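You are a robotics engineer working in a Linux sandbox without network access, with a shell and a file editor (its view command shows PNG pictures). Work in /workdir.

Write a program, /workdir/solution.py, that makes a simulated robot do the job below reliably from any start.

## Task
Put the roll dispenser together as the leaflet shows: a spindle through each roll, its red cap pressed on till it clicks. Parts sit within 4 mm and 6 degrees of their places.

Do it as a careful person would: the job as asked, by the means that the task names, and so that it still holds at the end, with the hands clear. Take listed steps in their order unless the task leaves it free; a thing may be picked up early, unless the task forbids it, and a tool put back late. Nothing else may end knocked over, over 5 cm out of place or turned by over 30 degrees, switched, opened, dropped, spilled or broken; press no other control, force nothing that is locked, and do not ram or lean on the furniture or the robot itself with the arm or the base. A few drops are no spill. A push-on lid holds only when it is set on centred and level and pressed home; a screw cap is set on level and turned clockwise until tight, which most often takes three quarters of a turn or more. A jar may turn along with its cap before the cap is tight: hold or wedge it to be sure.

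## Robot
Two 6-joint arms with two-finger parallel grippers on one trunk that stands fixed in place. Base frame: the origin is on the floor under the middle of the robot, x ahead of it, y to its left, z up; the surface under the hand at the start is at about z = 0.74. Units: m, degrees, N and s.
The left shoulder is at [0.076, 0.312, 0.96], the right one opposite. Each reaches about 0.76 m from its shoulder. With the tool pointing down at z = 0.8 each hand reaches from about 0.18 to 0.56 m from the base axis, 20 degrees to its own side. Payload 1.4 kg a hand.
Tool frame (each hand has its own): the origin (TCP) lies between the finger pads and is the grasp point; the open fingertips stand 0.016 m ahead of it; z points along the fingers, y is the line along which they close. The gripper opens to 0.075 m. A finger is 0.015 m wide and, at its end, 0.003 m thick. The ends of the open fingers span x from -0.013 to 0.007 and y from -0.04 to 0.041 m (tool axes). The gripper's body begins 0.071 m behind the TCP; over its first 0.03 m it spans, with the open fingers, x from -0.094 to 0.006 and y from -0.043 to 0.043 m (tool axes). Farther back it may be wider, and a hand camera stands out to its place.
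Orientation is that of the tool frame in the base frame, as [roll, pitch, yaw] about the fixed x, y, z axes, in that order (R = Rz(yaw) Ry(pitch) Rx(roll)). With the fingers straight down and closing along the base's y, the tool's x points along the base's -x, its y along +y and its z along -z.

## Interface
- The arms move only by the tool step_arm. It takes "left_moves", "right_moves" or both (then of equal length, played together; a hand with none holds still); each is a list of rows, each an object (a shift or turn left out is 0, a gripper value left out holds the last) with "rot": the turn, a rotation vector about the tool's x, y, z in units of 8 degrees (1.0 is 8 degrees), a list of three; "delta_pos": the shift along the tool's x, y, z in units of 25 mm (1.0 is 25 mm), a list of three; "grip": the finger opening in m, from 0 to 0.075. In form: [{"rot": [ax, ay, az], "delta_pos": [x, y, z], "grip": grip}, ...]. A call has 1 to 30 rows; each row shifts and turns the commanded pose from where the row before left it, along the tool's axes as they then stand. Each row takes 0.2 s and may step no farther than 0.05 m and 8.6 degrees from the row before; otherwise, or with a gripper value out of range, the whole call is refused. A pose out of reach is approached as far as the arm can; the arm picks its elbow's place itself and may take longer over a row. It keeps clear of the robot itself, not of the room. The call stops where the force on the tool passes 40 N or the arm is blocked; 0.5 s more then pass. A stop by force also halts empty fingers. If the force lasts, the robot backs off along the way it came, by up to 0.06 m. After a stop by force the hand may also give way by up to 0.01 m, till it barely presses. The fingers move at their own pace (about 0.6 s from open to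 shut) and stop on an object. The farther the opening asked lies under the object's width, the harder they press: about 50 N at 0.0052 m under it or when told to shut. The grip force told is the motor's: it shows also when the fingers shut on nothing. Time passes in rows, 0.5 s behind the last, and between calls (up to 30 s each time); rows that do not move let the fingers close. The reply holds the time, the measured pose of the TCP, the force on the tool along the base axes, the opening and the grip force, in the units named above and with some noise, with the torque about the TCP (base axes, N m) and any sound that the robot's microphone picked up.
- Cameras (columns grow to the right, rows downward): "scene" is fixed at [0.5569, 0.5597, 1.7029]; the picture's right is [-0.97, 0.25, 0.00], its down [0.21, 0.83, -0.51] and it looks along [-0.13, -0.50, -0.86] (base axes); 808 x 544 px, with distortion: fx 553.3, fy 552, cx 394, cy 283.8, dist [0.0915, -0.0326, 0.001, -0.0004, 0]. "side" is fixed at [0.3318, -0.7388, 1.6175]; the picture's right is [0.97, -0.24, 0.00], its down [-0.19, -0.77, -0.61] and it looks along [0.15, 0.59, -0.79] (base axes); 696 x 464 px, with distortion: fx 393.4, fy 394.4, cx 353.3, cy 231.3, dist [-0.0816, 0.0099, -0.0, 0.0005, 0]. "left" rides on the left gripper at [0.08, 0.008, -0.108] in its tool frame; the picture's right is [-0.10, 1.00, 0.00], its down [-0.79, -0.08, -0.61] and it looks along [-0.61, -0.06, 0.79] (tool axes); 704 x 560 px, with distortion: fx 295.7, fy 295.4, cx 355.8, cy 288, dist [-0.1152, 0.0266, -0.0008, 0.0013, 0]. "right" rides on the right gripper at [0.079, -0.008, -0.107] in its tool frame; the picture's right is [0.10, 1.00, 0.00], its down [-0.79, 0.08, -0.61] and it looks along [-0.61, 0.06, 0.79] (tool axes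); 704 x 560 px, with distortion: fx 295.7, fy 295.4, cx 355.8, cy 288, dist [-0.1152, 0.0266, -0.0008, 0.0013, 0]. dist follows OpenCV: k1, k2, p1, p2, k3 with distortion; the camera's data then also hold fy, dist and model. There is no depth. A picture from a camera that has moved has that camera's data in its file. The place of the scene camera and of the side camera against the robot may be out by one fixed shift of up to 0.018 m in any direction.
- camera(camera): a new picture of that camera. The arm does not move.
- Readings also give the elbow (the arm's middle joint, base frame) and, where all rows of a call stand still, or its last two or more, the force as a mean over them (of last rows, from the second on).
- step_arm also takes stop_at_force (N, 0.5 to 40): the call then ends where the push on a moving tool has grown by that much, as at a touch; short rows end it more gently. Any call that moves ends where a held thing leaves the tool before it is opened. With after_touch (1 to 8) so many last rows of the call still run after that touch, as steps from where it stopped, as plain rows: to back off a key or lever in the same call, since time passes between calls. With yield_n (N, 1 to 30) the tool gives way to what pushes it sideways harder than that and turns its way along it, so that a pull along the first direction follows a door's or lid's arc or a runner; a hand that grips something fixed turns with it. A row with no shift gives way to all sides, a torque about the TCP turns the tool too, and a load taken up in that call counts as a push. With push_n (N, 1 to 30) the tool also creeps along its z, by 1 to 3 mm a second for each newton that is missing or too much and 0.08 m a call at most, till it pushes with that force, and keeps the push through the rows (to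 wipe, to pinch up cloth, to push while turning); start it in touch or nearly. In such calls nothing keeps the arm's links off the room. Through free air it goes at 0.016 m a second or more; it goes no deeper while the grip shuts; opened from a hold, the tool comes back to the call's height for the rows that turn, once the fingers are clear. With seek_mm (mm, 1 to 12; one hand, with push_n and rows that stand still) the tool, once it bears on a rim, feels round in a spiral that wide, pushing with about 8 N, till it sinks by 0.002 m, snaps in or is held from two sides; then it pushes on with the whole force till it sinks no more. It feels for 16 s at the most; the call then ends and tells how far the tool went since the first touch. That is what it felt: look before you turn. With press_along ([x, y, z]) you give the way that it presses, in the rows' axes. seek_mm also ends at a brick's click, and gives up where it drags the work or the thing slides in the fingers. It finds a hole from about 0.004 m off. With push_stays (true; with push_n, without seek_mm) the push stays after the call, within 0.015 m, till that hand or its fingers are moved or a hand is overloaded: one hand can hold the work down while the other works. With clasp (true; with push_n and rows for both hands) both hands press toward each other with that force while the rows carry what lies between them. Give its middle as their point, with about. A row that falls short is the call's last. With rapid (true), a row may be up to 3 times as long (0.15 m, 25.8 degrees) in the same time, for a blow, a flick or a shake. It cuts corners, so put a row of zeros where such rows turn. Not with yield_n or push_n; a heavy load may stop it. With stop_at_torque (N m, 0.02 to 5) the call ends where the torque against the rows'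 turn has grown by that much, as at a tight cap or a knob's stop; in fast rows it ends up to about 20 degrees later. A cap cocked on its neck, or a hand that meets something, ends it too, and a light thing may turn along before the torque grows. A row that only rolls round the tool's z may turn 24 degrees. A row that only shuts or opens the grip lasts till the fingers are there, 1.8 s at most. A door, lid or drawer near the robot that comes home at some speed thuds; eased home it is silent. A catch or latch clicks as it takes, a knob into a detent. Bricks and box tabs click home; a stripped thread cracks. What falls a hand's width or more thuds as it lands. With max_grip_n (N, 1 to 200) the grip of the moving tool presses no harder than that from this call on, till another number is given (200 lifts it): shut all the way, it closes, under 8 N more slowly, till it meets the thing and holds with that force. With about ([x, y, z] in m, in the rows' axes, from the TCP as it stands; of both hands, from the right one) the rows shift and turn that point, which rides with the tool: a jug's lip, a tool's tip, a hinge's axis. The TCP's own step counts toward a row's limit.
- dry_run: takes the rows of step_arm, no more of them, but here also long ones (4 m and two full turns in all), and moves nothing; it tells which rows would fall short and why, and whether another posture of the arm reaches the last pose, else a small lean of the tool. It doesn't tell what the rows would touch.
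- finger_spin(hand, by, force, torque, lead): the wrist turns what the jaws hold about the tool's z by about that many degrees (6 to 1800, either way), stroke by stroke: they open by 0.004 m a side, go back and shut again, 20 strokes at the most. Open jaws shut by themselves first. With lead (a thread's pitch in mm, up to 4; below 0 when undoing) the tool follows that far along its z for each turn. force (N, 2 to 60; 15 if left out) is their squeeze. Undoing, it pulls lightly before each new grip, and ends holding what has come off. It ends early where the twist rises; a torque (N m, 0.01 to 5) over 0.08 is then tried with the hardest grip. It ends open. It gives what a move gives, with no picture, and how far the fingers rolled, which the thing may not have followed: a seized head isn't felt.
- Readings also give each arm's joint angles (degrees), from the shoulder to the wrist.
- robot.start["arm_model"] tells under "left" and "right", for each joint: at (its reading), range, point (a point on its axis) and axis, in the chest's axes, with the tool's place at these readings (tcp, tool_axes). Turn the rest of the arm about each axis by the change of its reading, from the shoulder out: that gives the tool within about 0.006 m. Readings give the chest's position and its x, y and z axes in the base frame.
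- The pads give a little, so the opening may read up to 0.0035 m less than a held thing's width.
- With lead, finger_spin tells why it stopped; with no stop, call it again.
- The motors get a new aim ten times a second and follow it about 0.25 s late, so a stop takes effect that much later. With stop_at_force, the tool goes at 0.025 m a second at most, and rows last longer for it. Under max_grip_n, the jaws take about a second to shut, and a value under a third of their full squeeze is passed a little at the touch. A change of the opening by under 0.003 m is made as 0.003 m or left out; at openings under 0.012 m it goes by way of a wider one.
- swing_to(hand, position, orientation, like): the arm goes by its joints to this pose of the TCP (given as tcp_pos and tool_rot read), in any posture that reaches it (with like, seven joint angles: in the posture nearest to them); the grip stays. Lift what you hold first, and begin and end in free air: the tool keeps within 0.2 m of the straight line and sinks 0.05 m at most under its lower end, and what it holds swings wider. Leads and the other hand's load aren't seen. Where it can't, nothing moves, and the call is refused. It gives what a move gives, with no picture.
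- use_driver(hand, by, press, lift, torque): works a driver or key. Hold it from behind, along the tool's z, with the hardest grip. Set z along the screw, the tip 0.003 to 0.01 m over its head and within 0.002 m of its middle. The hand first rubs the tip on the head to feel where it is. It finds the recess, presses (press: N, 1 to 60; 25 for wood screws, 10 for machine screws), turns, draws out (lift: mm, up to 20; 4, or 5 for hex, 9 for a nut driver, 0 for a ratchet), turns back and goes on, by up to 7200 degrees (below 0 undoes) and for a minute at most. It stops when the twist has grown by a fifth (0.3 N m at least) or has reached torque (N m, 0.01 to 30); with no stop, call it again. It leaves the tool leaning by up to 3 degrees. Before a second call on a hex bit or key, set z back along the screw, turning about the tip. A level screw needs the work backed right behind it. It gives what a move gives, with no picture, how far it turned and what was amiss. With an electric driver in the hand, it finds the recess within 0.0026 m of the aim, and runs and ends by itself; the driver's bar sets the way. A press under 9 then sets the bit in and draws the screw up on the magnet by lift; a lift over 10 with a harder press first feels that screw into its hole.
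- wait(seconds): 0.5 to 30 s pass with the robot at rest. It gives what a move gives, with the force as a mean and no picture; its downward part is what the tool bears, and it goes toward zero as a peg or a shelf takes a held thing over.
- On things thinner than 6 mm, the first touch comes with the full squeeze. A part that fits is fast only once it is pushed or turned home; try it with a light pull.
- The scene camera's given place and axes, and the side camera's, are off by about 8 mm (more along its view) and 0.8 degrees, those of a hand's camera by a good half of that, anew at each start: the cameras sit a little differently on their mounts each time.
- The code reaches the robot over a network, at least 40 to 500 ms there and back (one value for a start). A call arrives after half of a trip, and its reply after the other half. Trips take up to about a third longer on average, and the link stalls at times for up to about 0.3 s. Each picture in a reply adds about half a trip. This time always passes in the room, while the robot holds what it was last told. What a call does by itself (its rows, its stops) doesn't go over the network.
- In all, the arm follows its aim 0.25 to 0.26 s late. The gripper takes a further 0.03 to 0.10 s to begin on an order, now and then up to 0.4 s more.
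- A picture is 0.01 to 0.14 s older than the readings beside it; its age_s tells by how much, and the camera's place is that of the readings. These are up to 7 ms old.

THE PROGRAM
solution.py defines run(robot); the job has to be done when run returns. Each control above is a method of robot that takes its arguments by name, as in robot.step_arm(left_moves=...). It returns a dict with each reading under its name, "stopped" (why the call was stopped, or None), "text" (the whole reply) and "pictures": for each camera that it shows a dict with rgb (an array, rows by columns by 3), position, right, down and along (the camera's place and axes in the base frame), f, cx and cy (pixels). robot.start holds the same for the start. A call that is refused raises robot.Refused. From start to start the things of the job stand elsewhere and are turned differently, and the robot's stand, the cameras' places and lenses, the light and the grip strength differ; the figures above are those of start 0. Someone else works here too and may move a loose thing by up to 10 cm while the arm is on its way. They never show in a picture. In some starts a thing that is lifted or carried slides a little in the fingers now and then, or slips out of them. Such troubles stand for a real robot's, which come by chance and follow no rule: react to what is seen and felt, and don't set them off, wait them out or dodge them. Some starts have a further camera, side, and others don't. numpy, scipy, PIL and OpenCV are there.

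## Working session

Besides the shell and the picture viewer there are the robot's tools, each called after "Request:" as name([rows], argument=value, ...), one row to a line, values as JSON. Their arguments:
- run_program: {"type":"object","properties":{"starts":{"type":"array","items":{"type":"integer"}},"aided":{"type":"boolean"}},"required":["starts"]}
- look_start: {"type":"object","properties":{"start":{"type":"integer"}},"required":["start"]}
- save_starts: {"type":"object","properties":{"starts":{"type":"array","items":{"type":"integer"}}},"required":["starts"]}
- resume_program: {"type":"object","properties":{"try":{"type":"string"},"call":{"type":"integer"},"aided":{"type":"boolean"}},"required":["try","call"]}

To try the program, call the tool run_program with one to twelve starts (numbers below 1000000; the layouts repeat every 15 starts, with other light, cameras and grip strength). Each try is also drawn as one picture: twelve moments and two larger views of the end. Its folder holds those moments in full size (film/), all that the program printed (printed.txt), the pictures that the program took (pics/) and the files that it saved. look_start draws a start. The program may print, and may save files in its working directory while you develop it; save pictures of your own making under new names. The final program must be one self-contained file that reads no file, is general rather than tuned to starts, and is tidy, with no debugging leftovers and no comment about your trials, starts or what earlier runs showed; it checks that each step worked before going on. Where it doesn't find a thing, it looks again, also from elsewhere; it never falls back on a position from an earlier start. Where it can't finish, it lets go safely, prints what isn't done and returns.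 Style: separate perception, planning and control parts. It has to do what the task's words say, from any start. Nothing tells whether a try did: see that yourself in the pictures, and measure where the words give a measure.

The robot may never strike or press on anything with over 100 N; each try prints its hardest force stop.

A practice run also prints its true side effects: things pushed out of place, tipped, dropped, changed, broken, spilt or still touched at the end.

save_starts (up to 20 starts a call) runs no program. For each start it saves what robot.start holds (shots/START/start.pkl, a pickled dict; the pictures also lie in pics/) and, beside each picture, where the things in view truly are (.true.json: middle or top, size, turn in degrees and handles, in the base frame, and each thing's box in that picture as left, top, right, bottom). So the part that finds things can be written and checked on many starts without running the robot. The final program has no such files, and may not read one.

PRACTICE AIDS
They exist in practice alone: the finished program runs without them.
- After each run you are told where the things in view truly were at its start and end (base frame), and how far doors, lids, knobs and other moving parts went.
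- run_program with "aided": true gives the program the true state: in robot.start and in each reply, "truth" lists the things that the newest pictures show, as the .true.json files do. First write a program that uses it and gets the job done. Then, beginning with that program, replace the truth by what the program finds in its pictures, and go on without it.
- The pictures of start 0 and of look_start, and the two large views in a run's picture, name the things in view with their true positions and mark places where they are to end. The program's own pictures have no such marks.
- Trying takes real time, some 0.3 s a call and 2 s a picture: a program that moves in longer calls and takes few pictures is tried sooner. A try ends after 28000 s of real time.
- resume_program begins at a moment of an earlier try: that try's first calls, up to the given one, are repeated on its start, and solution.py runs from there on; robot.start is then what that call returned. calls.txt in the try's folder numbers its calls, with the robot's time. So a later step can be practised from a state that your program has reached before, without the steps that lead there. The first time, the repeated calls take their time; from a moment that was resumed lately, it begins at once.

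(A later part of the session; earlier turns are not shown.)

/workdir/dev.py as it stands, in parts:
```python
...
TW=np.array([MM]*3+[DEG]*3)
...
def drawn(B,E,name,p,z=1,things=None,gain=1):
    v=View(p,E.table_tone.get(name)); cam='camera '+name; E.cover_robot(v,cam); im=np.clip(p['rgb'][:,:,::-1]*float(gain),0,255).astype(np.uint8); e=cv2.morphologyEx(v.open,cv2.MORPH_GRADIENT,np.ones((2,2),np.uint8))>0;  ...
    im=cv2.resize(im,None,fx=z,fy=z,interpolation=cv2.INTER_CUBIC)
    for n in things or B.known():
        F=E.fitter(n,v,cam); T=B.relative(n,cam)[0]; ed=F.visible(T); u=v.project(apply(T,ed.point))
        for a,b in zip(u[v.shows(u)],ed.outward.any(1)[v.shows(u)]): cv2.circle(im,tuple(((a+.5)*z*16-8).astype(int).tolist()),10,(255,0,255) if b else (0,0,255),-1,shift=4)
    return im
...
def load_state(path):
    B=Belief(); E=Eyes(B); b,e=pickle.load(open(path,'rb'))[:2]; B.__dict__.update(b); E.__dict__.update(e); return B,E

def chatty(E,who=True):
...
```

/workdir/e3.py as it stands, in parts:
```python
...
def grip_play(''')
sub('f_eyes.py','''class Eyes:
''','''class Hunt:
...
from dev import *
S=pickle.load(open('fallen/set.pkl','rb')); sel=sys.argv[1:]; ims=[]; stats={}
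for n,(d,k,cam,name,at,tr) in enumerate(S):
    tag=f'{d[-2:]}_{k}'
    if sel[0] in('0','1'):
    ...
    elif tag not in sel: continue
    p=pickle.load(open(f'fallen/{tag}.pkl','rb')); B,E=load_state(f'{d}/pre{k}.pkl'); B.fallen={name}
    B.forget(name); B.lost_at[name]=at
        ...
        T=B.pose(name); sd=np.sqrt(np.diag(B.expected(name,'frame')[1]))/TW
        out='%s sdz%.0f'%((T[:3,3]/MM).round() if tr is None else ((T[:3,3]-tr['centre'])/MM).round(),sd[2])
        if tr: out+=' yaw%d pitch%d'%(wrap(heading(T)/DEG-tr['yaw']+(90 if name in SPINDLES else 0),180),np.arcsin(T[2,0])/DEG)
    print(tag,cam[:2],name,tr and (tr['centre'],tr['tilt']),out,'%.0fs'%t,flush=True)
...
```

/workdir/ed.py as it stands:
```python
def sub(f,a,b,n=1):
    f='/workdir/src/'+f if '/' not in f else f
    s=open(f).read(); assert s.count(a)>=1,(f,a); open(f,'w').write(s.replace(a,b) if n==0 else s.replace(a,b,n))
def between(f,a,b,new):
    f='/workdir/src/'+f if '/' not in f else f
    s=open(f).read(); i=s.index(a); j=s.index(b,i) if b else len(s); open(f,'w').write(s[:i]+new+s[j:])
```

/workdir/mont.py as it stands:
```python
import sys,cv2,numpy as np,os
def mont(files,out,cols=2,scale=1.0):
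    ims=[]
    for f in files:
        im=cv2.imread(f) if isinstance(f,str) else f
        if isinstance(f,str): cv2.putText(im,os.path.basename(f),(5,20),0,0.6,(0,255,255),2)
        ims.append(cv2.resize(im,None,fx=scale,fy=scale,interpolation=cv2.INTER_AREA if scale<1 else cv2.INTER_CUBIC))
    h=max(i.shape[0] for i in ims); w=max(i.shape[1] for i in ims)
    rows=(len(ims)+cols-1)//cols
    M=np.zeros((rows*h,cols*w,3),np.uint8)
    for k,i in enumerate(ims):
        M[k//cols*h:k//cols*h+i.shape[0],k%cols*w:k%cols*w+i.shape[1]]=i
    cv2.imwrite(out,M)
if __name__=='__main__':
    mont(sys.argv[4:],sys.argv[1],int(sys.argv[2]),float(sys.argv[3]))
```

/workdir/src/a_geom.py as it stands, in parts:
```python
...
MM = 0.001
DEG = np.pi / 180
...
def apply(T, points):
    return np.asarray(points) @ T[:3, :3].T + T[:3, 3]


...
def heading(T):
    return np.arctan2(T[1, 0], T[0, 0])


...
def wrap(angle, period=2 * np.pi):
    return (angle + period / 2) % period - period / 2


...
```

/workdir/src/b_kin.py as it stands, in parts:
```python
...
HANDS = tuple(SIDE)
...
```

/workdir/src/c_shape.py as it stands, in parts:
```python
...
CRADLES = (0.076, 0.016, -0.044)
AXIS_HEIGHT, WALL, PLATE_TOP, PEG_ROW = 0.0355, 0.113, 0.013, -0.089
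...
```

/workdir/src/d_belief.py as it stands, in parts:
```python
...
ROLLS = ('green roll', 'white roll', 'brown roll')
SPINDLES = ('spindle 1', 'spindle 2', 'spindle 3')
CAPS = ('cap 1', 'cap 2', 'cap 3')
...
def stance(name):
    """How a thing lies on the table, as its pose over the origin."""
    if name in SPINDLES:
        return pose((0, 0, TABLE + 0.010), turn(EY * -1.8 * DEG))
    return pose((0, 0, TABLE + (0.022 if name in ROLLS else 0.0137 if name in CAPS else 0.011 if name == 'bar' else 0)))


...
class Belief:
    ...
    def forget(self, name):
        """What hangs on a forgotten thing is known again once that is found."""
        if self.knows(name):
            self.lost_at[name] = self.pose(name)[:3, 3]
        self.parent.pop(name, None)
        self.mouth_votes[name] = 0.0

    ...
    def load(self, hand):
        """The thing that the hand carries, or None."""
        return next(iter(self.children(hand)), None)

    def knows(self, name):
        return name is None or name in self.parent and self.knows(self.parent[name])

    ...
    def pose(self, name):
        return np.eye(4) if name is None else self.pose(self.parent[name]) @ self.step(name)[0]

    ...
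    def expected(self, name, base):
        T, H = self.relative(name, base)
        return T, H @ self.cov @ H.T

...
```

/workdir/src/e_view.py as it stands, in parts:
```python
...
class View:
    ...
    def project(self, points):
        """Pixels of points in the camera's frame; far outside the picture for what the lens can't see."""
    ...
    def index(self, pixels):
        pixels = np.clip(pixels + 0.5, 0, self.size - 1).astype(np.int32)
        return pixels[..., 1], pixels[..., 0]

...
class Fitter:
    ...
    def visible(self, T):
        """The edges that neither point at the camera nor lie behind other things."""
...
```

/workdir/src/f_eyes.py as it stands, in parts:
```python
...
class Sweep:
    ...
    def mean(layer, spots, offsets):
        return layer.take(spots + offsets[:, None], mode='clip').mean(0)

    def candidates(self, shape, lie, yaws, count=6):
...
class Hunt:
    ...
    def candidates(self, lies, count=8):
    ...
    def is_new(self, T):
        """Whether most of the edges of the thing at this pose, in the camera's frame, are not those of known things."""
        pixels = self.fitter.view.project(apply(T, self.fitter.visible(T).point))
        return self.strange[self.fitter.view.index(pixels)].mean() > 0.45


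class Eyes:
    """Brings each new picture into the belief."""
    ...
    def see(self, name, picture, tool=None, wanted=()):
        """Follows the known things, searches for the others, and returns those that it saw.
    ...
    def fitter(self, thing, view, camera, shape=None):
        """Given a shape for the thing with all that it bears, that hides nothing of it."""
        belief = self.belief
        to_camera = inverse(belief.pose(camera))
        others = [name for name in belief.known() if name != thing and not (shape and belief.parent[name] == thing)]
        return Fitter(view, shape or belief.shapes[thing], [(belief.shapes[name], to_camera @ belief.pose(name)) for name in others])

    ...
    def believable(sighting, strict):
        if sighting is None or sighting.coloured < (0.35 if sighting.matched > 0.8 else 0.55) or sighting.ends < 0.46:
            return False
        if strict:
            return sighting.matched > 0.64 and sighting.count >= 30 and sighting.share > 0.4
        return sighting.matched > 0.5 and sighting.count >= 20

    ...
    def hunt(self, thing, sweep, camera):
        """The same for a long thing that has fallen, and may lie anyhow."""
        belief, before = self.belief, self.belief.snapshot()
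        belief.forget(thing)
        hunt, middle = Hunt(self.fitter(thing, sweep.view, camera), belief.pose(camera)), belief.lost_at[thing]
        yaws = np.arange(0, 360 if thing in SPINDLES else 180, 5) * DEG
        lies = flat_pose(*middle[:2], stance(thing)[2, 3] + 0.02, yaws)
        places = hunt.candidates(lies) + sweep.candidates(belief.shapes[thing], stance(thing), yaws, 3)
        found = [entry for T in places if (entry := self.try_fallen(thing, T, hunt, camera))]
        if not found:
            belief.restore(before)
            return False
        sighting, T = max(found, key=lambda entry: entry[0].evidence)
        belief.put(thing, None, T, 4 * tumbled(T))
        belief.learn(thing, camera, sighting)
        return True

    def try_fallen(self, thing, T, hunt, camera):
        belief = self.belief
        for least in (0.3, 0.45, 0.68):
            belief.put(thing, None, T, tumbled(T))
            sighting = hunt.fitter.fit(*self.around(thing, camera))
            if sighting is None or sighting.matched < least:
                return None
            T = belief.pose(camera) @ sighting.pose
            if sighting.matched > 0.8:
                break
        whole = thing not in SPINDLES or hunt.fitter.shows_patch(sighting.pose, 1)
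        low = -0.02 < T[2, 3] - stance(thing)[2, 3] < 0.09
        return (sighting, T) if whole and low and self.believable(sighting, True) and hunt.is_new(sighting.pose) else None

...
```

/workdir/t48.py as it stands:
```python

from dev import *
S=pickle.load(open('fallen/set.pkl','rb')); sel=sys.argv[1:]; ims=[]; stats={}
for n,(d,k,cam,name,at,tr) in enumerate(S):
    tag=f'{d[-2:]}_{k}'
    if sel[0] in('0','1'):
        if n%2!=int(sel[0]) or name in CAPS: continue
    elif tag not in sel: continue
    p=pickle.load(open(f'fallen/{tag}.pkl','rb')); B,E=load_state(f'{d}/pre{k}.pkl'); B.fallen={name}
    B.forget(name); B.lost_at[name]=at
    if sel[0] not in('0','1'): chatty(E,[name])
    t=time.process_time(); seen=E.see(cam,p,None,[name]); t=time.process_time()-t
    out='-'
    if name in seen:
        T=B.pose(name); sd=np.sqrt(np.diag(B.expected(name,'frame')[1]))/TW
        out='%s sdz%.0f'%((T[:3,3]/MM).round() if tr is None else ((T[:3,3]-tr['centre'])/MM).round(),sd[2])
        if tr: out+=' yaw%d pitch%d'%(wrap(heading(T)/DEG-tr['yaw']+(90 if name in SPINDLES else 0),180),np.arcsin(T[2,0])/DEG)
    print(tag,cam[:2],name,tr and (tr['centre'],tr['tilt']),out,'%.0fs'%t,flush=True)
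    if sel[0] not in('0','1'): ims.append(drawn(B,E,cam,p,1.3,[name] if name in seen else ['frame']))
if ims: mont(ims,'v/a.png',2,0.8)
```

```bash
cd /workdir; cat dev.py; timeout 500 python3 t48.py 47_46 47_49 47_61 47_64 45_119 2>&1 | cut -c1-200 | head -90
```

```text
import pickle,json,glob,time,sys,os
for f in sorted(glob.glob('/workdir/src/[a-w]_*.py')): exec(compile(open(f).read(),f,'exec'))
from mont import mont
np.set_printoptions(precision=2,suppress=True,linewidth=190)
def truth(start):
    T={}
    for f in glob.glob(f'/workdir/shots/{start}/pics/*.true.json'):
        for t in json.load(open(f))['things']:
            if 'centre' in t: T[(t['name'],tuple(t['centre']))]=t
    return [T[k] for k in sorted(T)]
def start_of(s): return pickle.load(open(f'/workdir/shots/{s}/start.pkl','rb'))
TW=np.array([MM]*3+[DEG]*3)
KIND={'dispenser frame':['frame'],'spindle rest':['rest'],'food bag refill':['green roll'],'cling film refill':['white roll'],'baking paper refill':['brown roll'],'guide bar':['bar'],'spindle':list(SPINDLES),'end cap':list(CAPS)}
def read_pose(r,h): return pose(r[h+'_tcp_pos'],Rotation.from_euler('xyz',r[h+'_tool_rot'],degrees=True).as_matrix())
def compare(B,TR):
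    out=[]
    for n in THINGS:
        if not B.knows(n): out.append(n+':-'); continue
        T=B.pose(n); c=[t for t in TR if n in KIND.get(t['name'],[])]
        if not c: out.append('%s:(%.3f %.3f %.0f)'%(n,T[0,3],T[1,3],heading(T)/DEG)); continue
        t=min(c,key=lambda t:norm(t['centre'][:2]-T[:2,3])); yaw=t['yaw']-(90 if n in SPINDLES+CAPS else 0)
        out.append('%s:%d/%d'%(n.replace('spindle ','s').replace(' roll','').replace('ap ',''),norm(t['centre'][:2]-T[:2,3])/MM,wrap(heading(T)/DEG-yaw,180 if n in ROLLS+('bar','rest') else 360)))
    return ' '.join(out)
def drawn(B,E,name,p,z=1,things=None,gain=1):
    v=View(p,E.table_tone.get(name)); cam='camera '+name; E.cover_robot(v,cam); im=np.clip(p['rgb'][:,:,::-1]*float(gain),0,255).astype(np.uint8); e=cv2.morphologyEx(v.open,cv2.MORPH_GRADIENT,np.ones((2,2),np.uint8))>0; im[e]=(0,200,200)
    im=cv2.resize(im,None,fx=z,fy=z,interpolation=cv2.INTER_CUBIC)
    for n in things or B.known():
        F=E.fitter(n,v,cam); T=B.relative(n,cam)[0]; ed=F.visible(T); u=v.project(apply(T,ed.point))
        for a,b in zip(u[v.shows(u)],ed.outward.any(1)[v.shows(u)]): cv2.circle(im,tuple(((a+.5)*z*16-8).astype(int).tolist()),10,(255,0,255) if b else (0,0,255),-1,shift=4)
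    return im
def fresh(st,verbose=False):
    B=Belief(); E=Eyes(B)
    if verbose: chatty(E,verbose)
    for h in HANDS: B.set_reading(h,read_pose(st,h)); B.opening[h]=st[h+'_width']
    return B,E
def load_log(path):
    f=open(path if path.endswith('.pkl') else glob.glob(f'/workdir/runs/{path}*')[0]+'/log.pkl','rb'); L=[]
    while 1:
        try: L.append(pickle.load(f))
        except EOFError: return L
def load_state(path):
    B=Belief(); E=Eyes(B); b,e=pickle.load(open(path,'rb'))[:2]; B.__dict__.update(b); E.__dict__.update(e); return B,E

def chatty(E,who=True):
    fitter=E.fitter
    def wrapped(t,view,cam,shape=None):
        F=fitter(t,view,cam,shape); fit=F.fit
        def f(*a):
            s=fit(*a)
            if who is True or t in who: print('   ',t,cam[7:],'sd%.1f'%(np.sqrt(np.trace(a[1][:3,:3]))/MM),None if s is None else '%d m%.2f c%.2f e%.0f sh%.2f'%s[3:8], '' if s is None else 'surp %.1f'%E.belief.surprise(t,cam,s), '' if s is None else (E.belief.pose(cam)@s.pose)[:3,3]/MM, '' if s is None else round(heading(E.belief.pose(cam)@s.pose)/DEG))
            return s
        F.fit=f; return F
    E.fitter=wrapped
    brown roll left sd16.3 261 m0.93 c0.69 e232 sh0.83 surp 0.4 [343.28  39.54 777.6 ] 93
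    brown roll left sd16.3 259 m0.91 c0.68 e220 sh0.84 surp 3.4 [343.26  40.57 778.68] 93
    brown roll left sd16.1 180 m0.28 c0.42 e-39 sh0.71 surp 0.6 [426.4  -15.65 781.89] 6
    brown roll left sd16.3 249 m0.41 c0.54 e2 sh0.82 surp 6.7 [351.29  34.56 775.34] 102
    brown roll left sd16.3 267 m0.91 c0.67 e229 sh0.84 surp 3.2 [343.29  39.41 777.48] 93
    brown roll left sd16.3 261 m0.94 c0.69 e235 sh0.84 surp 5.8 [343.26  40.19 778.29] 93
    brown roll left sd16.4 142 m0.35 c0.29 e-8 sh0.57 surp 5.9 [420.41  76.39 776.99] 12
    brown roll left sd16.4 139 m0.34 c0.30 e-11 sh0.56 surp 0.2 [419.6   76.87 779.93] 13
    brown roll left sd16.3 210 m0.37 c0.26 e-17 sh0.83 surp 5.0 [391.13  64.74 787.51] 61
    brown roll left sd16.3 178 m0.37 c0.28 e-16 sh0.66 surp 4.5 [382.53  46.31 777.35] 67
    brown roll left sd16.2 102 m0.59 c0.08 e28 sh0.33 surp 2.5 [450.15  43.32 775.92] 87
    brown roll left sd16.2 97 m0.51 c0.18 e12 sh0.39 surp 1.3 [455.71  40.98 772.5 ] 82
    brown roll left sd16.2 231 m0.57 c0.23 e66 sh0.73 surp 4.9 [464.23  34.79 779.78] 93
    brown roll left sd16.3 262 m0.92 c0.69 e227 sh0.85 surp 3.9 [343.28  39.07 777.12] 93
    brown roll left sd15.9 99 m0.66 c0.85 e45 sh0.32 surp 4.9 [350.37 -99.64 776.57] 93
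    brown roll left sd15.9 99 m0.61 c0.86 e35 sh0.32 surp 0.8 [ 350.69 -102.84  783.59] 93
    brown roll left sd15.9 111 m0.61 c0.74 e39 sh0.35 surp 2.1 [351.14 -98.8  798.03] 93
    brown roll left sd15.9 40 m0.45 c0.54 e5 sh0.13 surp 2.6 [ 352.75 -135.86  741.74] 92
    brown roll left sd15.9 82 m0.30 c1.00 e-11 sh0.48 surp 4.0 [ 350.44 -136.48  751.42] 92
45_119 le brown roll ([0.348, 0.036, 0.776], 64) - 13s
    green roll scene sd16.2 210 m0.32 c0.14 e-21 sh0.66 surp 6.8 [ 604.68 -103.83  785.92] 173
    green roll scene sd16.2 219 m0.44 c0.14 e21 sh0.69 surp 5.0 [ 612.99 -106.95  792.11] -177
    green roll scene sd16.2 314 m0.28 c0.10 e-61 sh1.00 surp 9.4 [ 581.47 -113.94  796.54] 67
    green roll scene sd16.2 188 m0.47 c0.13 e25 sh0.60 surp 17.1 [579.96 -77.3  780.49] 120
    green roll scene sd16.2 198 m0.39 c0.17 e-1 sh0.63 surp 2.3 [586.35 -87.94 784.65] 122
    green roll scene sd16.2 215 m0.48 c0.17 e31 sh0.67 surp 13.7 [ 583.23 -100.13  797.04] 113
    green roll scene sd16.2 201 m0.52 c0.17 e41 sh0.63 surp 2.1 [ 583.26 -106.7   800.9 ] 112
    green roll scene sd16.2 210 m0.48 c0.17 e32 sh0.65 surp 2.5 [ 578.23 -110.17  805.84] 113
    green roll scene sd16.2 275 m0.18 c0.11 e-93 sh0.88 surp 0.6 [593.77 -98.59 781.62] 90
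    green roll scene sd16.2 183 m0.17 c0.16 e-68 sh0.74 surp 2.7 [ 588.85 -100.84  797.42] 148
    green roll scene sd16.2 193 m0.25 c0.13 e-43 sh0.61 surp 4.2 [583.27 -93.85 786.27] 15
    green roll scene sd16.2 127 m0.06 c0.15 e-67 sh0.52 surp 3.1 [578.36 -80.29 789.76] 152
47_46 sc green roll ([0.435, 0.052, 0.776], 24) - 13s
    green roll left sd16.3 260 m0.92 c0.64 e222 sh0.84 surp 1.0 [430.68  59.47 780.3 ] 96
    green roll left sd16.3 267 m0.90 c0.63 e215 sh0.86 surp 3.7 [430.87  56.05 776.8 ] 96
    green roll left sd16.3 278 m0.91 c0.63 e231 sh0.89 surp 11.8 [430.86  55.51 776.24] 96
    green roll left sd16.3 292 m0.54 c0.68 e71 sh0.95 surp 11.0 [432.    41.74 771.02] 96
    green roll left sd16.3 293 m0.56 c0.61 e82 sh0.92 surp 0.2 [431.74  43.41 770.45] 96
    green roll left sd16.3 271 m0.79 c0.58 e176 sh0.85 surp 0.5 [430.99  47.72 768.39] 96
    green roll left sd16.1 262 m0.25 c0.28 e-68 sh0.86 surp 6.2 [404.2    8.04 779.2 ] 115
    green roll left sd16.1 281 m0.19 c0.30 e-101 sh0.90 surp 5.2 [410.43 -22.86 779.45] 144
    green roll left sd16.1 240 m0.21 c0.26 e-78 sh0.94 surp 2.6 [396.54   5.93 798.75] -1
    green roll left sd16.3 300 m0.25 c0.25 e-79 sh0.99 surp 13.5 [397.59  47.84 780.34] 118
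    green roll left sd16.3 243 m0.77 c0.56 e152 sh0.78 surp 0.9 [430.79  43.65 764.67] 97
    green roll left sd16.3 273 m0.75 c0.58 e158 sh0.86 surp 0.4 [430.88  45.94 766.66] 97
    green roll left sd16.3 275 m0.81 c0.58 e184 sh0.87 surp 0.8 [430.92  53.61 774.29] 96
    green roll left sd15.9 63 m0.41 c0.49 e3 sh0.20 surp 1.0 [449.99 -89.39 759.21] 100
    green roll left sd16.0 62 m0.21 c0.48 e-17 sh0.49 surp 5.2 [455.84 -94.52 762.48] 99
    green roll left sd16.2 250 m0.16 c0.59 e-89 sh0.81 surp 4.6 [431.49  35.93 767.  ] 95
47_49 le green roll ([0.435, 0.052, 0.776], 24) - 10s
    white roll scene sd16.2 131 m0.51 c0.34 e23 sh0.46 surp 7.5 [267.03 -63.16 773.41] -171
    white roll scene sd16.2 127 m0.46 c0.33 e10 sh0.44 surp 0.8 [265.96 -63.67 773.56] -168
    white roll scene sd16.2 126 m0.41 c0.28 e0 sh0.44 surp 0.1 [265.68 -63.03 772.56] -167
    white roll scene sd16.2 113 m0.38 c0.70 e-1 sh0.40 surp 8.7 [543.56 -88.15 804.85] 170
    white roll scene sd16.2 116 m0.32 c0.67 e-13 sh0.40 surp 0.5 [542.33 -93.06 799.57] 168
    white roll scene sd16.2 103 m0.17 c0.66 e-41 sh0.43 surp 5.5 [552.32 -78.67 795.6 ] 160
    white roll scene sd16.2 180 m0.31 c0.37 e-35 sh0.75 surp 3.5 [259.06 -52.64 764.24] 167
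    white roll scene sd16.2 152 m0.44 c0.39 e11 sh0.64 surp 4.4 [271.11 -59.37 757.01] 177
    white roll scene sd16.2 210 m0.42 c0.37 e-10 sh0.88 surp 3.2 [274.51 -57.91 787.82] 152
    white roll scene sd16.2 151 m0.54 c0.39 e31 sh0.54 surp 11.4 [280.28 -65.64 767.35] 167
    white roll scene sd16.2 153 m0.56 c0.38 e36 sh0.55 surp 1.7 [275.43 -74.23 774.23] 170
    white roll scene sd16.2 140 m0.55 c0.48 e32 sh0.68 surp 2.1 [267.58 -74.51 773.91] 1
    white roll scene sd16.2 141 m0.47 c0.39 e14 sh0.49 surp 6.4 [266.13 -68.18 772.86] 10
    white roll scene sd16.2 123 m0.43 c0.32 e7 sh0.43 surp 2.8 [265.23 -66.64 768.23] 19
    white roll scene sd16.2 138 m0.40 c0.37 e-5 sh0.63 surp 3.9 [299.77 -59.6  762.34] 171
    white roll scene sd16.2 132 m0.42 c0.42 e6 sh0.55 surp 5.1 [282.99 -54.74 753.31] 176
    white roll scene sd16.2 119 m0.45 c0.20 e-4 sh1.00 surp 21.7 [256.84 -71.7  791.63] 97
    white roll scene sd16.2 94 m0.44 c0.25 e-3 sh1.00 surp 2.2 [253.81 -80.74 801.83] 91
    white roll scene sd16.2 201 m0.51 c0.49 e33 sh0.69 surp 4.3 [ 783.77 -148.34  760.25] -179
    white roll scene sd16.2 210 m0.51 c0.56 e36 sh0.74 surp 4.2 [ 792.46 -152.93  765.06] -172
    white roll scene sd16.2 208 m0.60 c0.59 e64 sh0.73 surp 0.1 [ 791.73 -153.88  767.09] -172
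    white roll scene sd16.1 229 m0.62 c0.58 e78 sh0.79 surp 1.3 [707.44 -63.96 771.09] 96
    white roll scene sd16.1 270 m0.66 c0.62 e111 sh0.93 surp 0.3 [704.87 -62.46 773.49] 98
    white roll scene sd16.1 256 m0.63 c0.60 e93 sh0.89 surp 1.6 [709.61 -67.22 766.79] 94
    white roll scene sd16.1 172 m0.49 c0.56 e30 sh0.60 surp 2.4 [706.54  47.95 770.1 ] 101
    white roll scene sd16.1 208 m0.60 c0.58 e67 sh0.73 surp 0.6 [705.05  52.35 771.24] 97
    white roll scene sd16.1 183 m0.58 c0.58 e55 sh0.66 surp 3.0 [699.9  56.4 779.2] 104
47_61 sc white roll ([0.374, 0.043, 0.776], 12) - 17s
    white roll left sd16.3 234 m0.39 c0.60 e1 sh0.84 surp 2.7 [386.91  49.83 780.64] 96
    white roll left sd16.3 258 m0.47 c0.57 e15 sh0.92 surp 2.4 [390.13  38.27 768.31] 96
    white roll left sd16.3 249 m0.46 c0.59 e10 sh0.89 surp 0.3 [390.76  33.14 765.63] 96
    white roll left sd16.3 217 m0.66 c0.34 e97 sh0.79 surp 0.8 [429.82  60.76 781.22] 95
    white roll left sd16.3 210 m0.64 c0.30 e86 sh0.77 surp 0.3 [430.76  61.75 774.34] 95
    white roll left sd16.3 182 m0.53 c0.41 e40 sh0.85 surp 3.6 [436.14  50.38 760.86] 92
    white roll left sd16.1 210 m0.20 c0.57 e-70 sh0.95 surp 3.1 [407.84 -15.85 795.36] -1
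    white roll left sd16.3 228 m0.28 c0.42 e-45 sh0.83 surp 0.7 [425.99  62.85 789.59] 82
    white roll left sd16.3 235 m0.27 c0.51 e-50 sh0.86 surp 1.9 [411.32  68.75 789.23] 76
    white roll left sd16.3 238 m0.39 c0.59 e-1 sh0.84 surp 9.4 [388.24  48.19 775.67] 96
    white roll left sd16.3 222 m0.46 c0.55 e8 sh0.79 surp 2.0 [390.54  34.28 764.95] 96
    white roll left sd16.3 238 m0.52 c0.60 e36 sh0.86 surp 0.8 [389.44  43.54 770.31] 96
```

```bash
cd /workdir; cat > t48.py <<'E'
from dev import *
S=[s for s in pickle.load(open('fallen/set.pkl','rb')) if s[2] in HANDS and s[3] not in CAPS]; sel=sys.argv[1:]; ims=[]; stats={}
for n,(d,k,cam,name,at,tr) in enumerate(S):
    tag=f'{d[-2:]}_{k}'
    if sel[0] in('0','1'):
        if n%2!=int(sel[0]): continue
    elif tag not in sel: continue
    p=pickle.load(open(f'fallen/{tag}.pkl','rb')); B,E=load_state(f'{d}/pre{k}.pkl'); B.fallen={name}
    B.forget(name); B.lost_at[name]=at
    if sel[0] not in('0','1'): chatty(E,[name])
    got=[]; tf=E.try_fallen
    def spy(thing,T,hunt,camera):
        r=tf(thing,T,hunt,camera)
        if r:
            s=r[0]; px=hunt.fitter.view.project(apply(s.pose,hunt.fitter.visible(s.pose).point))
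            got.append((s.evidence,'n%d m%.2f c%.2f sh%.2f en%.2f new%.2f'%(s.count,s.matched,s.coloured,s.share,s.ends,hunt.strange[hunt.fitter.view.index(px)].mean())))
        return r
    E.try_fallen=spy
    t=time.process_time(); seen=E.see(cam,p,None,[name]); t=time.process_time()-t
    out='-'
    if name in seen:
        T=B.pose(name); sd=np.sqrt(np.diag(B.expected(name,'frame')[1]))/TW
        out='%s sdz%.0f'%((T[:3,3]/MM).round() if tr is None else ((T[:3,3]-tr['centre'])/MM).round(),sd[2])
        if tr: out+=' yaw%d pitch%d'%(wrap(heading(T)/DEG-tr['yaw']+(90 if name in SPINDLES else 0),180),np.arcsin(T[2,0])/DEG)
    print(tag,cam[:2],name,tr and (tr['centre'],tr['tilt']),out,max(got)[1] if got else '','%.0fs'%t,flush=True)
    if sel[0] not in('0','1'): ims.append(drawn(B,E,cam,p,1.3,[name] if name in seen else ['frame']))
if ims: mont(ims,'v/a.png',2,0.8)
E
python3 - <<'E'
from ed import *
sub('f_eyes.py',"""        return (sighting, T) if whole and low and self.believable(sighting, True) and hunt.is_new(sighting.pose) else None""",
"""        plain = sighting.matched > 0.85 or hunt.is_new(sighting.pose)
        return (sighting, T) if whole and low and plain and self.believable(sighting, True) else None""")
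sub('f_eyes.py',"""        places = hunt.candidates(lies) + sweep.candidates(belief.shapes[thing], stance(thing), yaws, 3)
""","""        places = hunt.candidates(lies) + sweep.candidates(belief.shapes[thing], stance(thing), yaws, 3)
        if thing in ROLLS and belief.knows('frame'):
            places += [belief.pose('frame') @ pose((0, y, AXIS_HEIGHT)) for y in CRADLES]
""")
E
export OMP_NUM_THREADS=1 OPENBLAS_NUM_THREADS=1; (python3 t48.py 0 > o0.txt 2>&1 &) ; python3 t48.py 1 > o1.txt 2>&1; sleep 15; sort o0.txt o1.txt | cut -c1-170
```

```text
45_119 le brown roll ([0.348, 0.036, 0.776], 64) [-5.  4.  2.] sdz1 yaw0 pitch0 n261 m0.94 c0.69 sh0.84 en0.95 new0.41 10s
45_138 ri spindle 1 ([0.498, -0.216, 0.754], 93) [-7.  3.  3.] sdz3 yaw3 pitch4 n200 m0.90 c0.95 sh0.92 en0.91 new0.91 12s
45_169 ri spindle 3 ([-0.081, -0.451, 0.011], 92) [580. 236. 741.] sdz5 yaw59 pitch6 n133 m0.87 c0.72 sh0.61 en0.91 new0.12 12s
45_253 ri bar ([0.517, -0.183, 0.768], 9) [-3.  4. -2.] sdz4 yaw0 pitch-8 n229 m0.99 c0.96 sh0.98 en1.00 new0.85 12s
47_115 ri spindle 3 ([0.212, -0.187, 0.747], 90) -  13s
47_183 ri bar ([0.576, -0.18, 0.765], 36) [-2. 11. -4.] sdz4 yaw-1 pitch-7 n220 m0.86 c1.00 sh0.96 en0.62 new0.90 10s
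47_49 le green roll ([0.435, 0.052, 0.776], 24) [-4.  4.  0.] sdz1 yaw0 pitch0 n278 m0.91 c0.63 sh0.89 en0.94 new0.42 8s
47_64 le white roll ([0.374, 0.043, 0.776], 12) -  10s
51_156 ri spindle 2 ([0.389, -0.035, 0.761], 89) -  17s
51_243 le bar ([0.33, 0.161, 0.819], 0) -  10s
51_59 le green roll ([0.389, 0.155, 0.786], 45) [20.  1. -1.] sdz1 yaw-1 pitch0 n158 m0.97 c0.76 sh0.61 en0.99 new0.43 11s
52_110 le brown roll ([0.529, 0.208, 0.797], 52) [ 8. -4. -0.] sdz1 yaw0 pitch-21 n245 m0.98 c0.86 sh0.97 en1.00 new0.92 9s
52_162 ri spindle 3 ([0.469, -0.142, 0.754], 93) [35.  5.  6.] sdz4 yaw2 pitch4 n217 m0.71 c0.87 sh0.99 en0.79 new0.95 19s
52_211 le bar ([0.289, -0.091, 0.039], 164) -  10s
52_57 le green roll ([0.584, 0.761, 0.762], 163) [13. -2.  0.] sdz3 yaw0 pitch0 n179 m0.70 c0.58 sh0.62 en0.95 new0.59 8s
52_93 le white roll ([0.434, 0.069, 0.801], 93) [ 98. -32. -44.] sdz4 yaw-34 pitch20 n117 m0.74 c0.72 sh0.47 en0.78 new0.77 10s
54_130 ri spindle 1 ([0.383, -0.143, 0.751], 92) [11. -7.  6.] sdz2 yaw-4 pitch3 n219 m0.92 c0.95 sh1.00 en1.00 new1.00 10s
54_162 ri spindle 3 ([0.21, -0.079, 0.747], 90) [205. -62. -17.] sdz15 yaw17 pitch1 n97 m0.98 c0.99 sh0.44 en1.00 new0.19 11s
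54_213 ri bar ([0.494, -0.292, 0.753], 70) -  10s
54_47 le green roll ([0.298, 0.954, 0.762], 80) -  9s
58_105 ri spindle 1 ([0.418, -0.25, 0.765], 85) -  13s
58_128 ri spindle 2 ([0.524, -0.153, 0.763], 97) [-4. -4.  6.] sdz3 yaw-9 pitch8 n217 m0.84 c0.89 sh0.99 en0.92 new0.89 19s
58_143 ri spindle 3 ([0.536, -0.17, 0.763], 97) [-26. -64. -20.] sdz3 yaw41 pitch-11 n131 m0.85 c0.99 sh0.60 en0.75 new0.78 14s
58_73 le white roll ([0.425, 0.085, 0.786], 180) [-3.  1.  1.] sdz1 yaw0 pitch0 n264 m0.90 c0.67 sh0.96 en0.92 new0.70 10s
58_88 le brown roll ([0.494, 0.182, 0.786], 23) [-2. -0. -1.] sdz1 yaw0 pitch0 n195 m0.99 c0.89 sh0.78 en1.00 new0.70 10s
```

```bash
cd /workdir; python3 - <<'E'
from ed import *
sub('f_eyes.py',"""        plain = sighting.matched > 0.85 or hunt.is_new(sighting.pose)
        return (sighting, T) if whole and low and plain and self.believable(sighting, True) else None""","""        return (sighting, T) if whole and low and self.believable(sighting, True) and hunt.is_new(sighting.pose) else None""")
sub('f_eyes.py',"""Whether most of the edges of the thing at this pose, in the camera's frame, are not those of known things.""","""Whether enough of the edges of the thing at this pose, in the camera's frame, are not those of known things.""")
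sub('f_eyes.py',"mean() > 0.45\n\n\nclass Eyes","mean() > 0.3\n\n\nclass Eyes")
E
export OMP_NUM_THREADS=1; timeout 500 python3 t48.py 47_64 51_156 54_213 58_105 52_93 58_143 2>&1 | awk '!/^    /|| /m0\.[6-9]/' | cut -c1-150 | tail -60
```

```text
    spindle 2 right sd16.3 218 m0.66 c0.89 e89 sh1.00 surp 1.2 [409.47 -35.72 767.09] -74
    spindle 2 right sd16.3 218 m0.64 c0.88 e83 sh1.00 surp 0.0 [409.46 -35.73 767.11] -74
    spindle 2 right sd16.4 218 m0.66 c0.88 e88 sh1.00 surp 1.6 [409.5  -35.54 766.67] -74
    spindle 2 right sd16.3 218 m0.67 c0.90 e89 sh1.00 surp 0.4 [408.49 -34.17 769.05] -74
    spindle 2 right sd16.3 205 m0.63 c0.88 e78 sh0.95 surp 0.3 [409.63 -35.71 766.14] -74
    spindle 2 right sd16.2 54 m0.74 c0.97 e30 sh0.25 surp 2.4 [500.78 -10.08 750.39] -80
    spindle 2 right sd16.2 64 m0.81 c0.85 e44 sh0.29 surp 7.9 [493.28 -20.33 766.64] -82
51_156 ri spindle 2 ([0.389, -0.035, 0.761], 89) -  17s
    white roll left sd16.3 159 m0.74 c0.58 e87 sh0.74 surp 2.5 [496.16 144.26 780.98] 109
    white roll left sd16.3 127 m0.74 c0.65 e71 sh0.46 surp 1.7 [500.24 131.49 775.89] 109
    white roll left sd16.3 178 m0.65 c0.60 e77 sh0.66 surp 0.7 [499.81 132.84 787.26] 109
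    white roll left sd16.0 119 m0.76 c0.69 e73 sh0.49 surp 7.5 [529.42  45.5  765.01] 108
    white roll left sd16.0 99 m0.65 c0.69 e41 sh0.49 surp 0.8 [532.14  36.82 759.03] 108
    white roll left sd16.0 117 m0.74 c0.72 e65 sh0.47 surp 0.4 [531.8   36.67 756.9 ] 108
    white roll left sd16.0 159 m0.79 c0.63 e99 sh0.70 surp 7.4 [440.15  64.79 799.94] 142
52_93 le white roll ([0.434, 0.069, 0.801], 93) [ 98. -32. -44.] sdz4 yaw-34 pitch20 n117 m0.74 c0.72 sh0.47 en0.78 new0.77 11s
    bar right sd16.6 149 m0.71 c0.92 e80 sh1.00 surp 0.9 [ 480.96 -294.99  776.58] 149
    bar right sd16.5 100 m0.60 c1.00 e36 sh1.00 surp 2.7 [ 505.23 -302.11  764.88] 152
    bar right sd16.4 205 m0.60 c0.79 e69 sh0.88 surp 1.4 [ 387.93 -164.32  776.91] 76
    bar right sd16.4 211 m0.66 c0.95 e92 sh0.91 surp 3.4 [ 392.79 -164.57  786.34] 76
    bar right sd16.2 218 m0.60 c0.86 e72 sh0.95 surp 7.0 [ 404.24 -117.01  786.02] 78
    bar right sd16.2 156 m0.73 c0.88 e80 sh0.97 surp 0.7 [ 407.87 -117.84  791.31] 76
    bar right sd16.1 83 m0.60 c0.68 e22 sh1.00 surp 0.9 [ 409.66 -108.09  791.86] 77
    bar right sd16.3 229 m0.71 c0.96 e112 sh1.00 surp 4.4 [ 395.79 -155.22  798.87] 75
    bar right sd16.3 179 m0.64 c0.97 e69 sh1.00 surp 3.3 [ 393.81 -167.1   817.24] 76
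    bar right sd16.6 95 m0.63 c1.00 e39 sh1.00 surp 1.1 [ 507.66 -296.84  750.89] 149
54_213 ri bar ([0.494, -0.292, 0.753], 70) -  10s
    spindle 1 right sd16.8 147 m0.65 c0.85 e59 sh0.67 surp 6.0 [ 416.12 -245.09  758.86] 100
    spindle 1 right sd16.8 146 m0.79 c0.90 e95 sh0.67 surp 1.2 [ 419.27 -247.24  751.1 ] 101
    spindle 1 right sd16.8 128 m0.82 c0.93 e88 sh0.58 surp 0.6 [ 421.93 -249.25  744.79] 100
    spindle 1 right sd16.8 217 m0.64 c0.94 e90 sh1.00 surp 0.3 [ 412.68 -244.65  770.3 ] -74
    spindle 1 right sd16.7 203 m0.66 c0.91 e89 sh0.95 surp 1.5 [ 410.67 -242.95  772.45] -76
    spindle 1 right sd16.7 215 m0.76 c0.92 e132 sh1.00 surp 2.7 [ 434.18 -253.72  780.01] -63
    spindle 1 right sd16.7 219 m0.77 c0.93 e136 sh1.00 surp 0.6 [ 435.17 -255.66  779.91] -62
    spindle 1 right sd16.7 122 m0.66 c0.67 e51 sh0.56 surp 1.6 [ 445.54 -257.14  759.76] 115
    spindle 1 right sd16.6 172 m0.63 c0.62 e65 sh0.81 surp 5.6 [ 414.08 -197.    762.65] -72
    spindle 1 right sd16.6 104 m0.65 c0.73 e39 sh0.51 surp 3.1 [ 421.93 -195.87  747.23] -71
    spindle 1 right sd16.7 125 m0.82 c0.90 e87 sh0.61 surp 3.3 [ 418.4  -247.12  754.82] 101
    spindle 1 right sd16.8 195 m0.75 c0.96 e114 sh0.89 surp 0.8 [ 418.64 -250.29  755.67] -74
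58_105 ri spindle 1 ([0.418, -0.25, 0.765], 85) -  13s
    spindle 3 right sd16.5 125 m0.76 c0.96 e74 sh0.58 surp 3.7 [ 504.84 -228.75  748.1 ] -62
    spindle 3 right sd16.5 122 m0.85 c0.93 e90 sh0.56 surp 0.3 [ 506.75 -232.27  747.8 ] -61
    spindle 3 right sd16.5 134 m0.68 c0.75 e62 sh0.63 surp 3.4 [ 504.94 -232.14  753.05] 118
    spindle 3 right sd16.5 108 m0.70 c0.77 e54 sh0.50 surp 2.3 [ 507.02 -226.82  742.14] 114
    spindle 3 right sd16.4 138 m0.73 c0.99 e76 sh0.65 surp 0.6 [ 413.4  -252.32  766.81] -71
    spindle 3 right sd16.5 185 m0.71 c0.99 e96 sh0.86 surp 0.0 [ 413.52 -251.8   768.57] -71
    spindle 3 right sd16.5 174 m0.72 c0.98 e94 sh0.82 surp 0.3 [ 413.22 -252.74  764.84] -71
    spindle 3 right sd16.3 156 m0.64 c0.71 e62 sh0.71 surp 0.8 [ 394.95 -201.35  753.78] 110
    spindle 3 right sd16.4 167 m0.63 c0.69 e65 sh0.76 surp 2.4 [ 405.87 -230.65  763.01] 109
    spindle 3 right sd16.3 156 m0.64 c0.79 e59 sh0.71 surp 6.5 [ 486.82 -185.94  744.06] -67
    spindle 3 right sd16.3 101 m0.66 c0.84 e40 sh0.45 surp 2.1 [ 482.57 -170.47  738.31] -69
    spindle 3 right sd16.3 67 m0.70 c0.80 e27 sh0.30 surp 0.4 [ 481.35 -167.15  735.37] -70
    spindle 3 right sd16.6 149 m0.60 c0.56 e47 sh0.68 surp 1.0 [ 520.41 -245.49  739.46] 126
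    spindle 3 right sd16.5 182 m0.68 c0.94 e82 sh0.84 surp 1.4 [ 412.9  -251.81  765.73] -71
    spindle 3 right sd16.5 176 m0.71 c0.99 e92 sh0.82 surp 0.6 [ 413.28 -252.66  765.63] -72
    spindle 3 right sd16.2 98 m0.88 c0.99 e78 sh0.45 surp 1.9 [ 537.19 -162.12  745.96] -102
    spindle 3 right sd16.5 125 m0.66 c0.87 e55 sh0.57 surp 2.8 [ 508.29 -232.56  745.59] -60
    spindle 3 right sd16.5 118 m0.77 c0.94 e72 sh0.55 surp 0.2 [ 509.49 -232.89  742.27] -60
    spindle 3 right sd16.5 131 m0.85 c0.99 e95 sh0.60 surp 0.2 [ 510.09 -233.85  743.  ] -60
58_143 ri spindle 3 ([0.536, -0.17, 0.763], 97) [-26. -64. -20.] sdz3 yaw41 pitch-11 n131 m0.85 c0.99 sh0.60 en0.75 new0.78 16s
```

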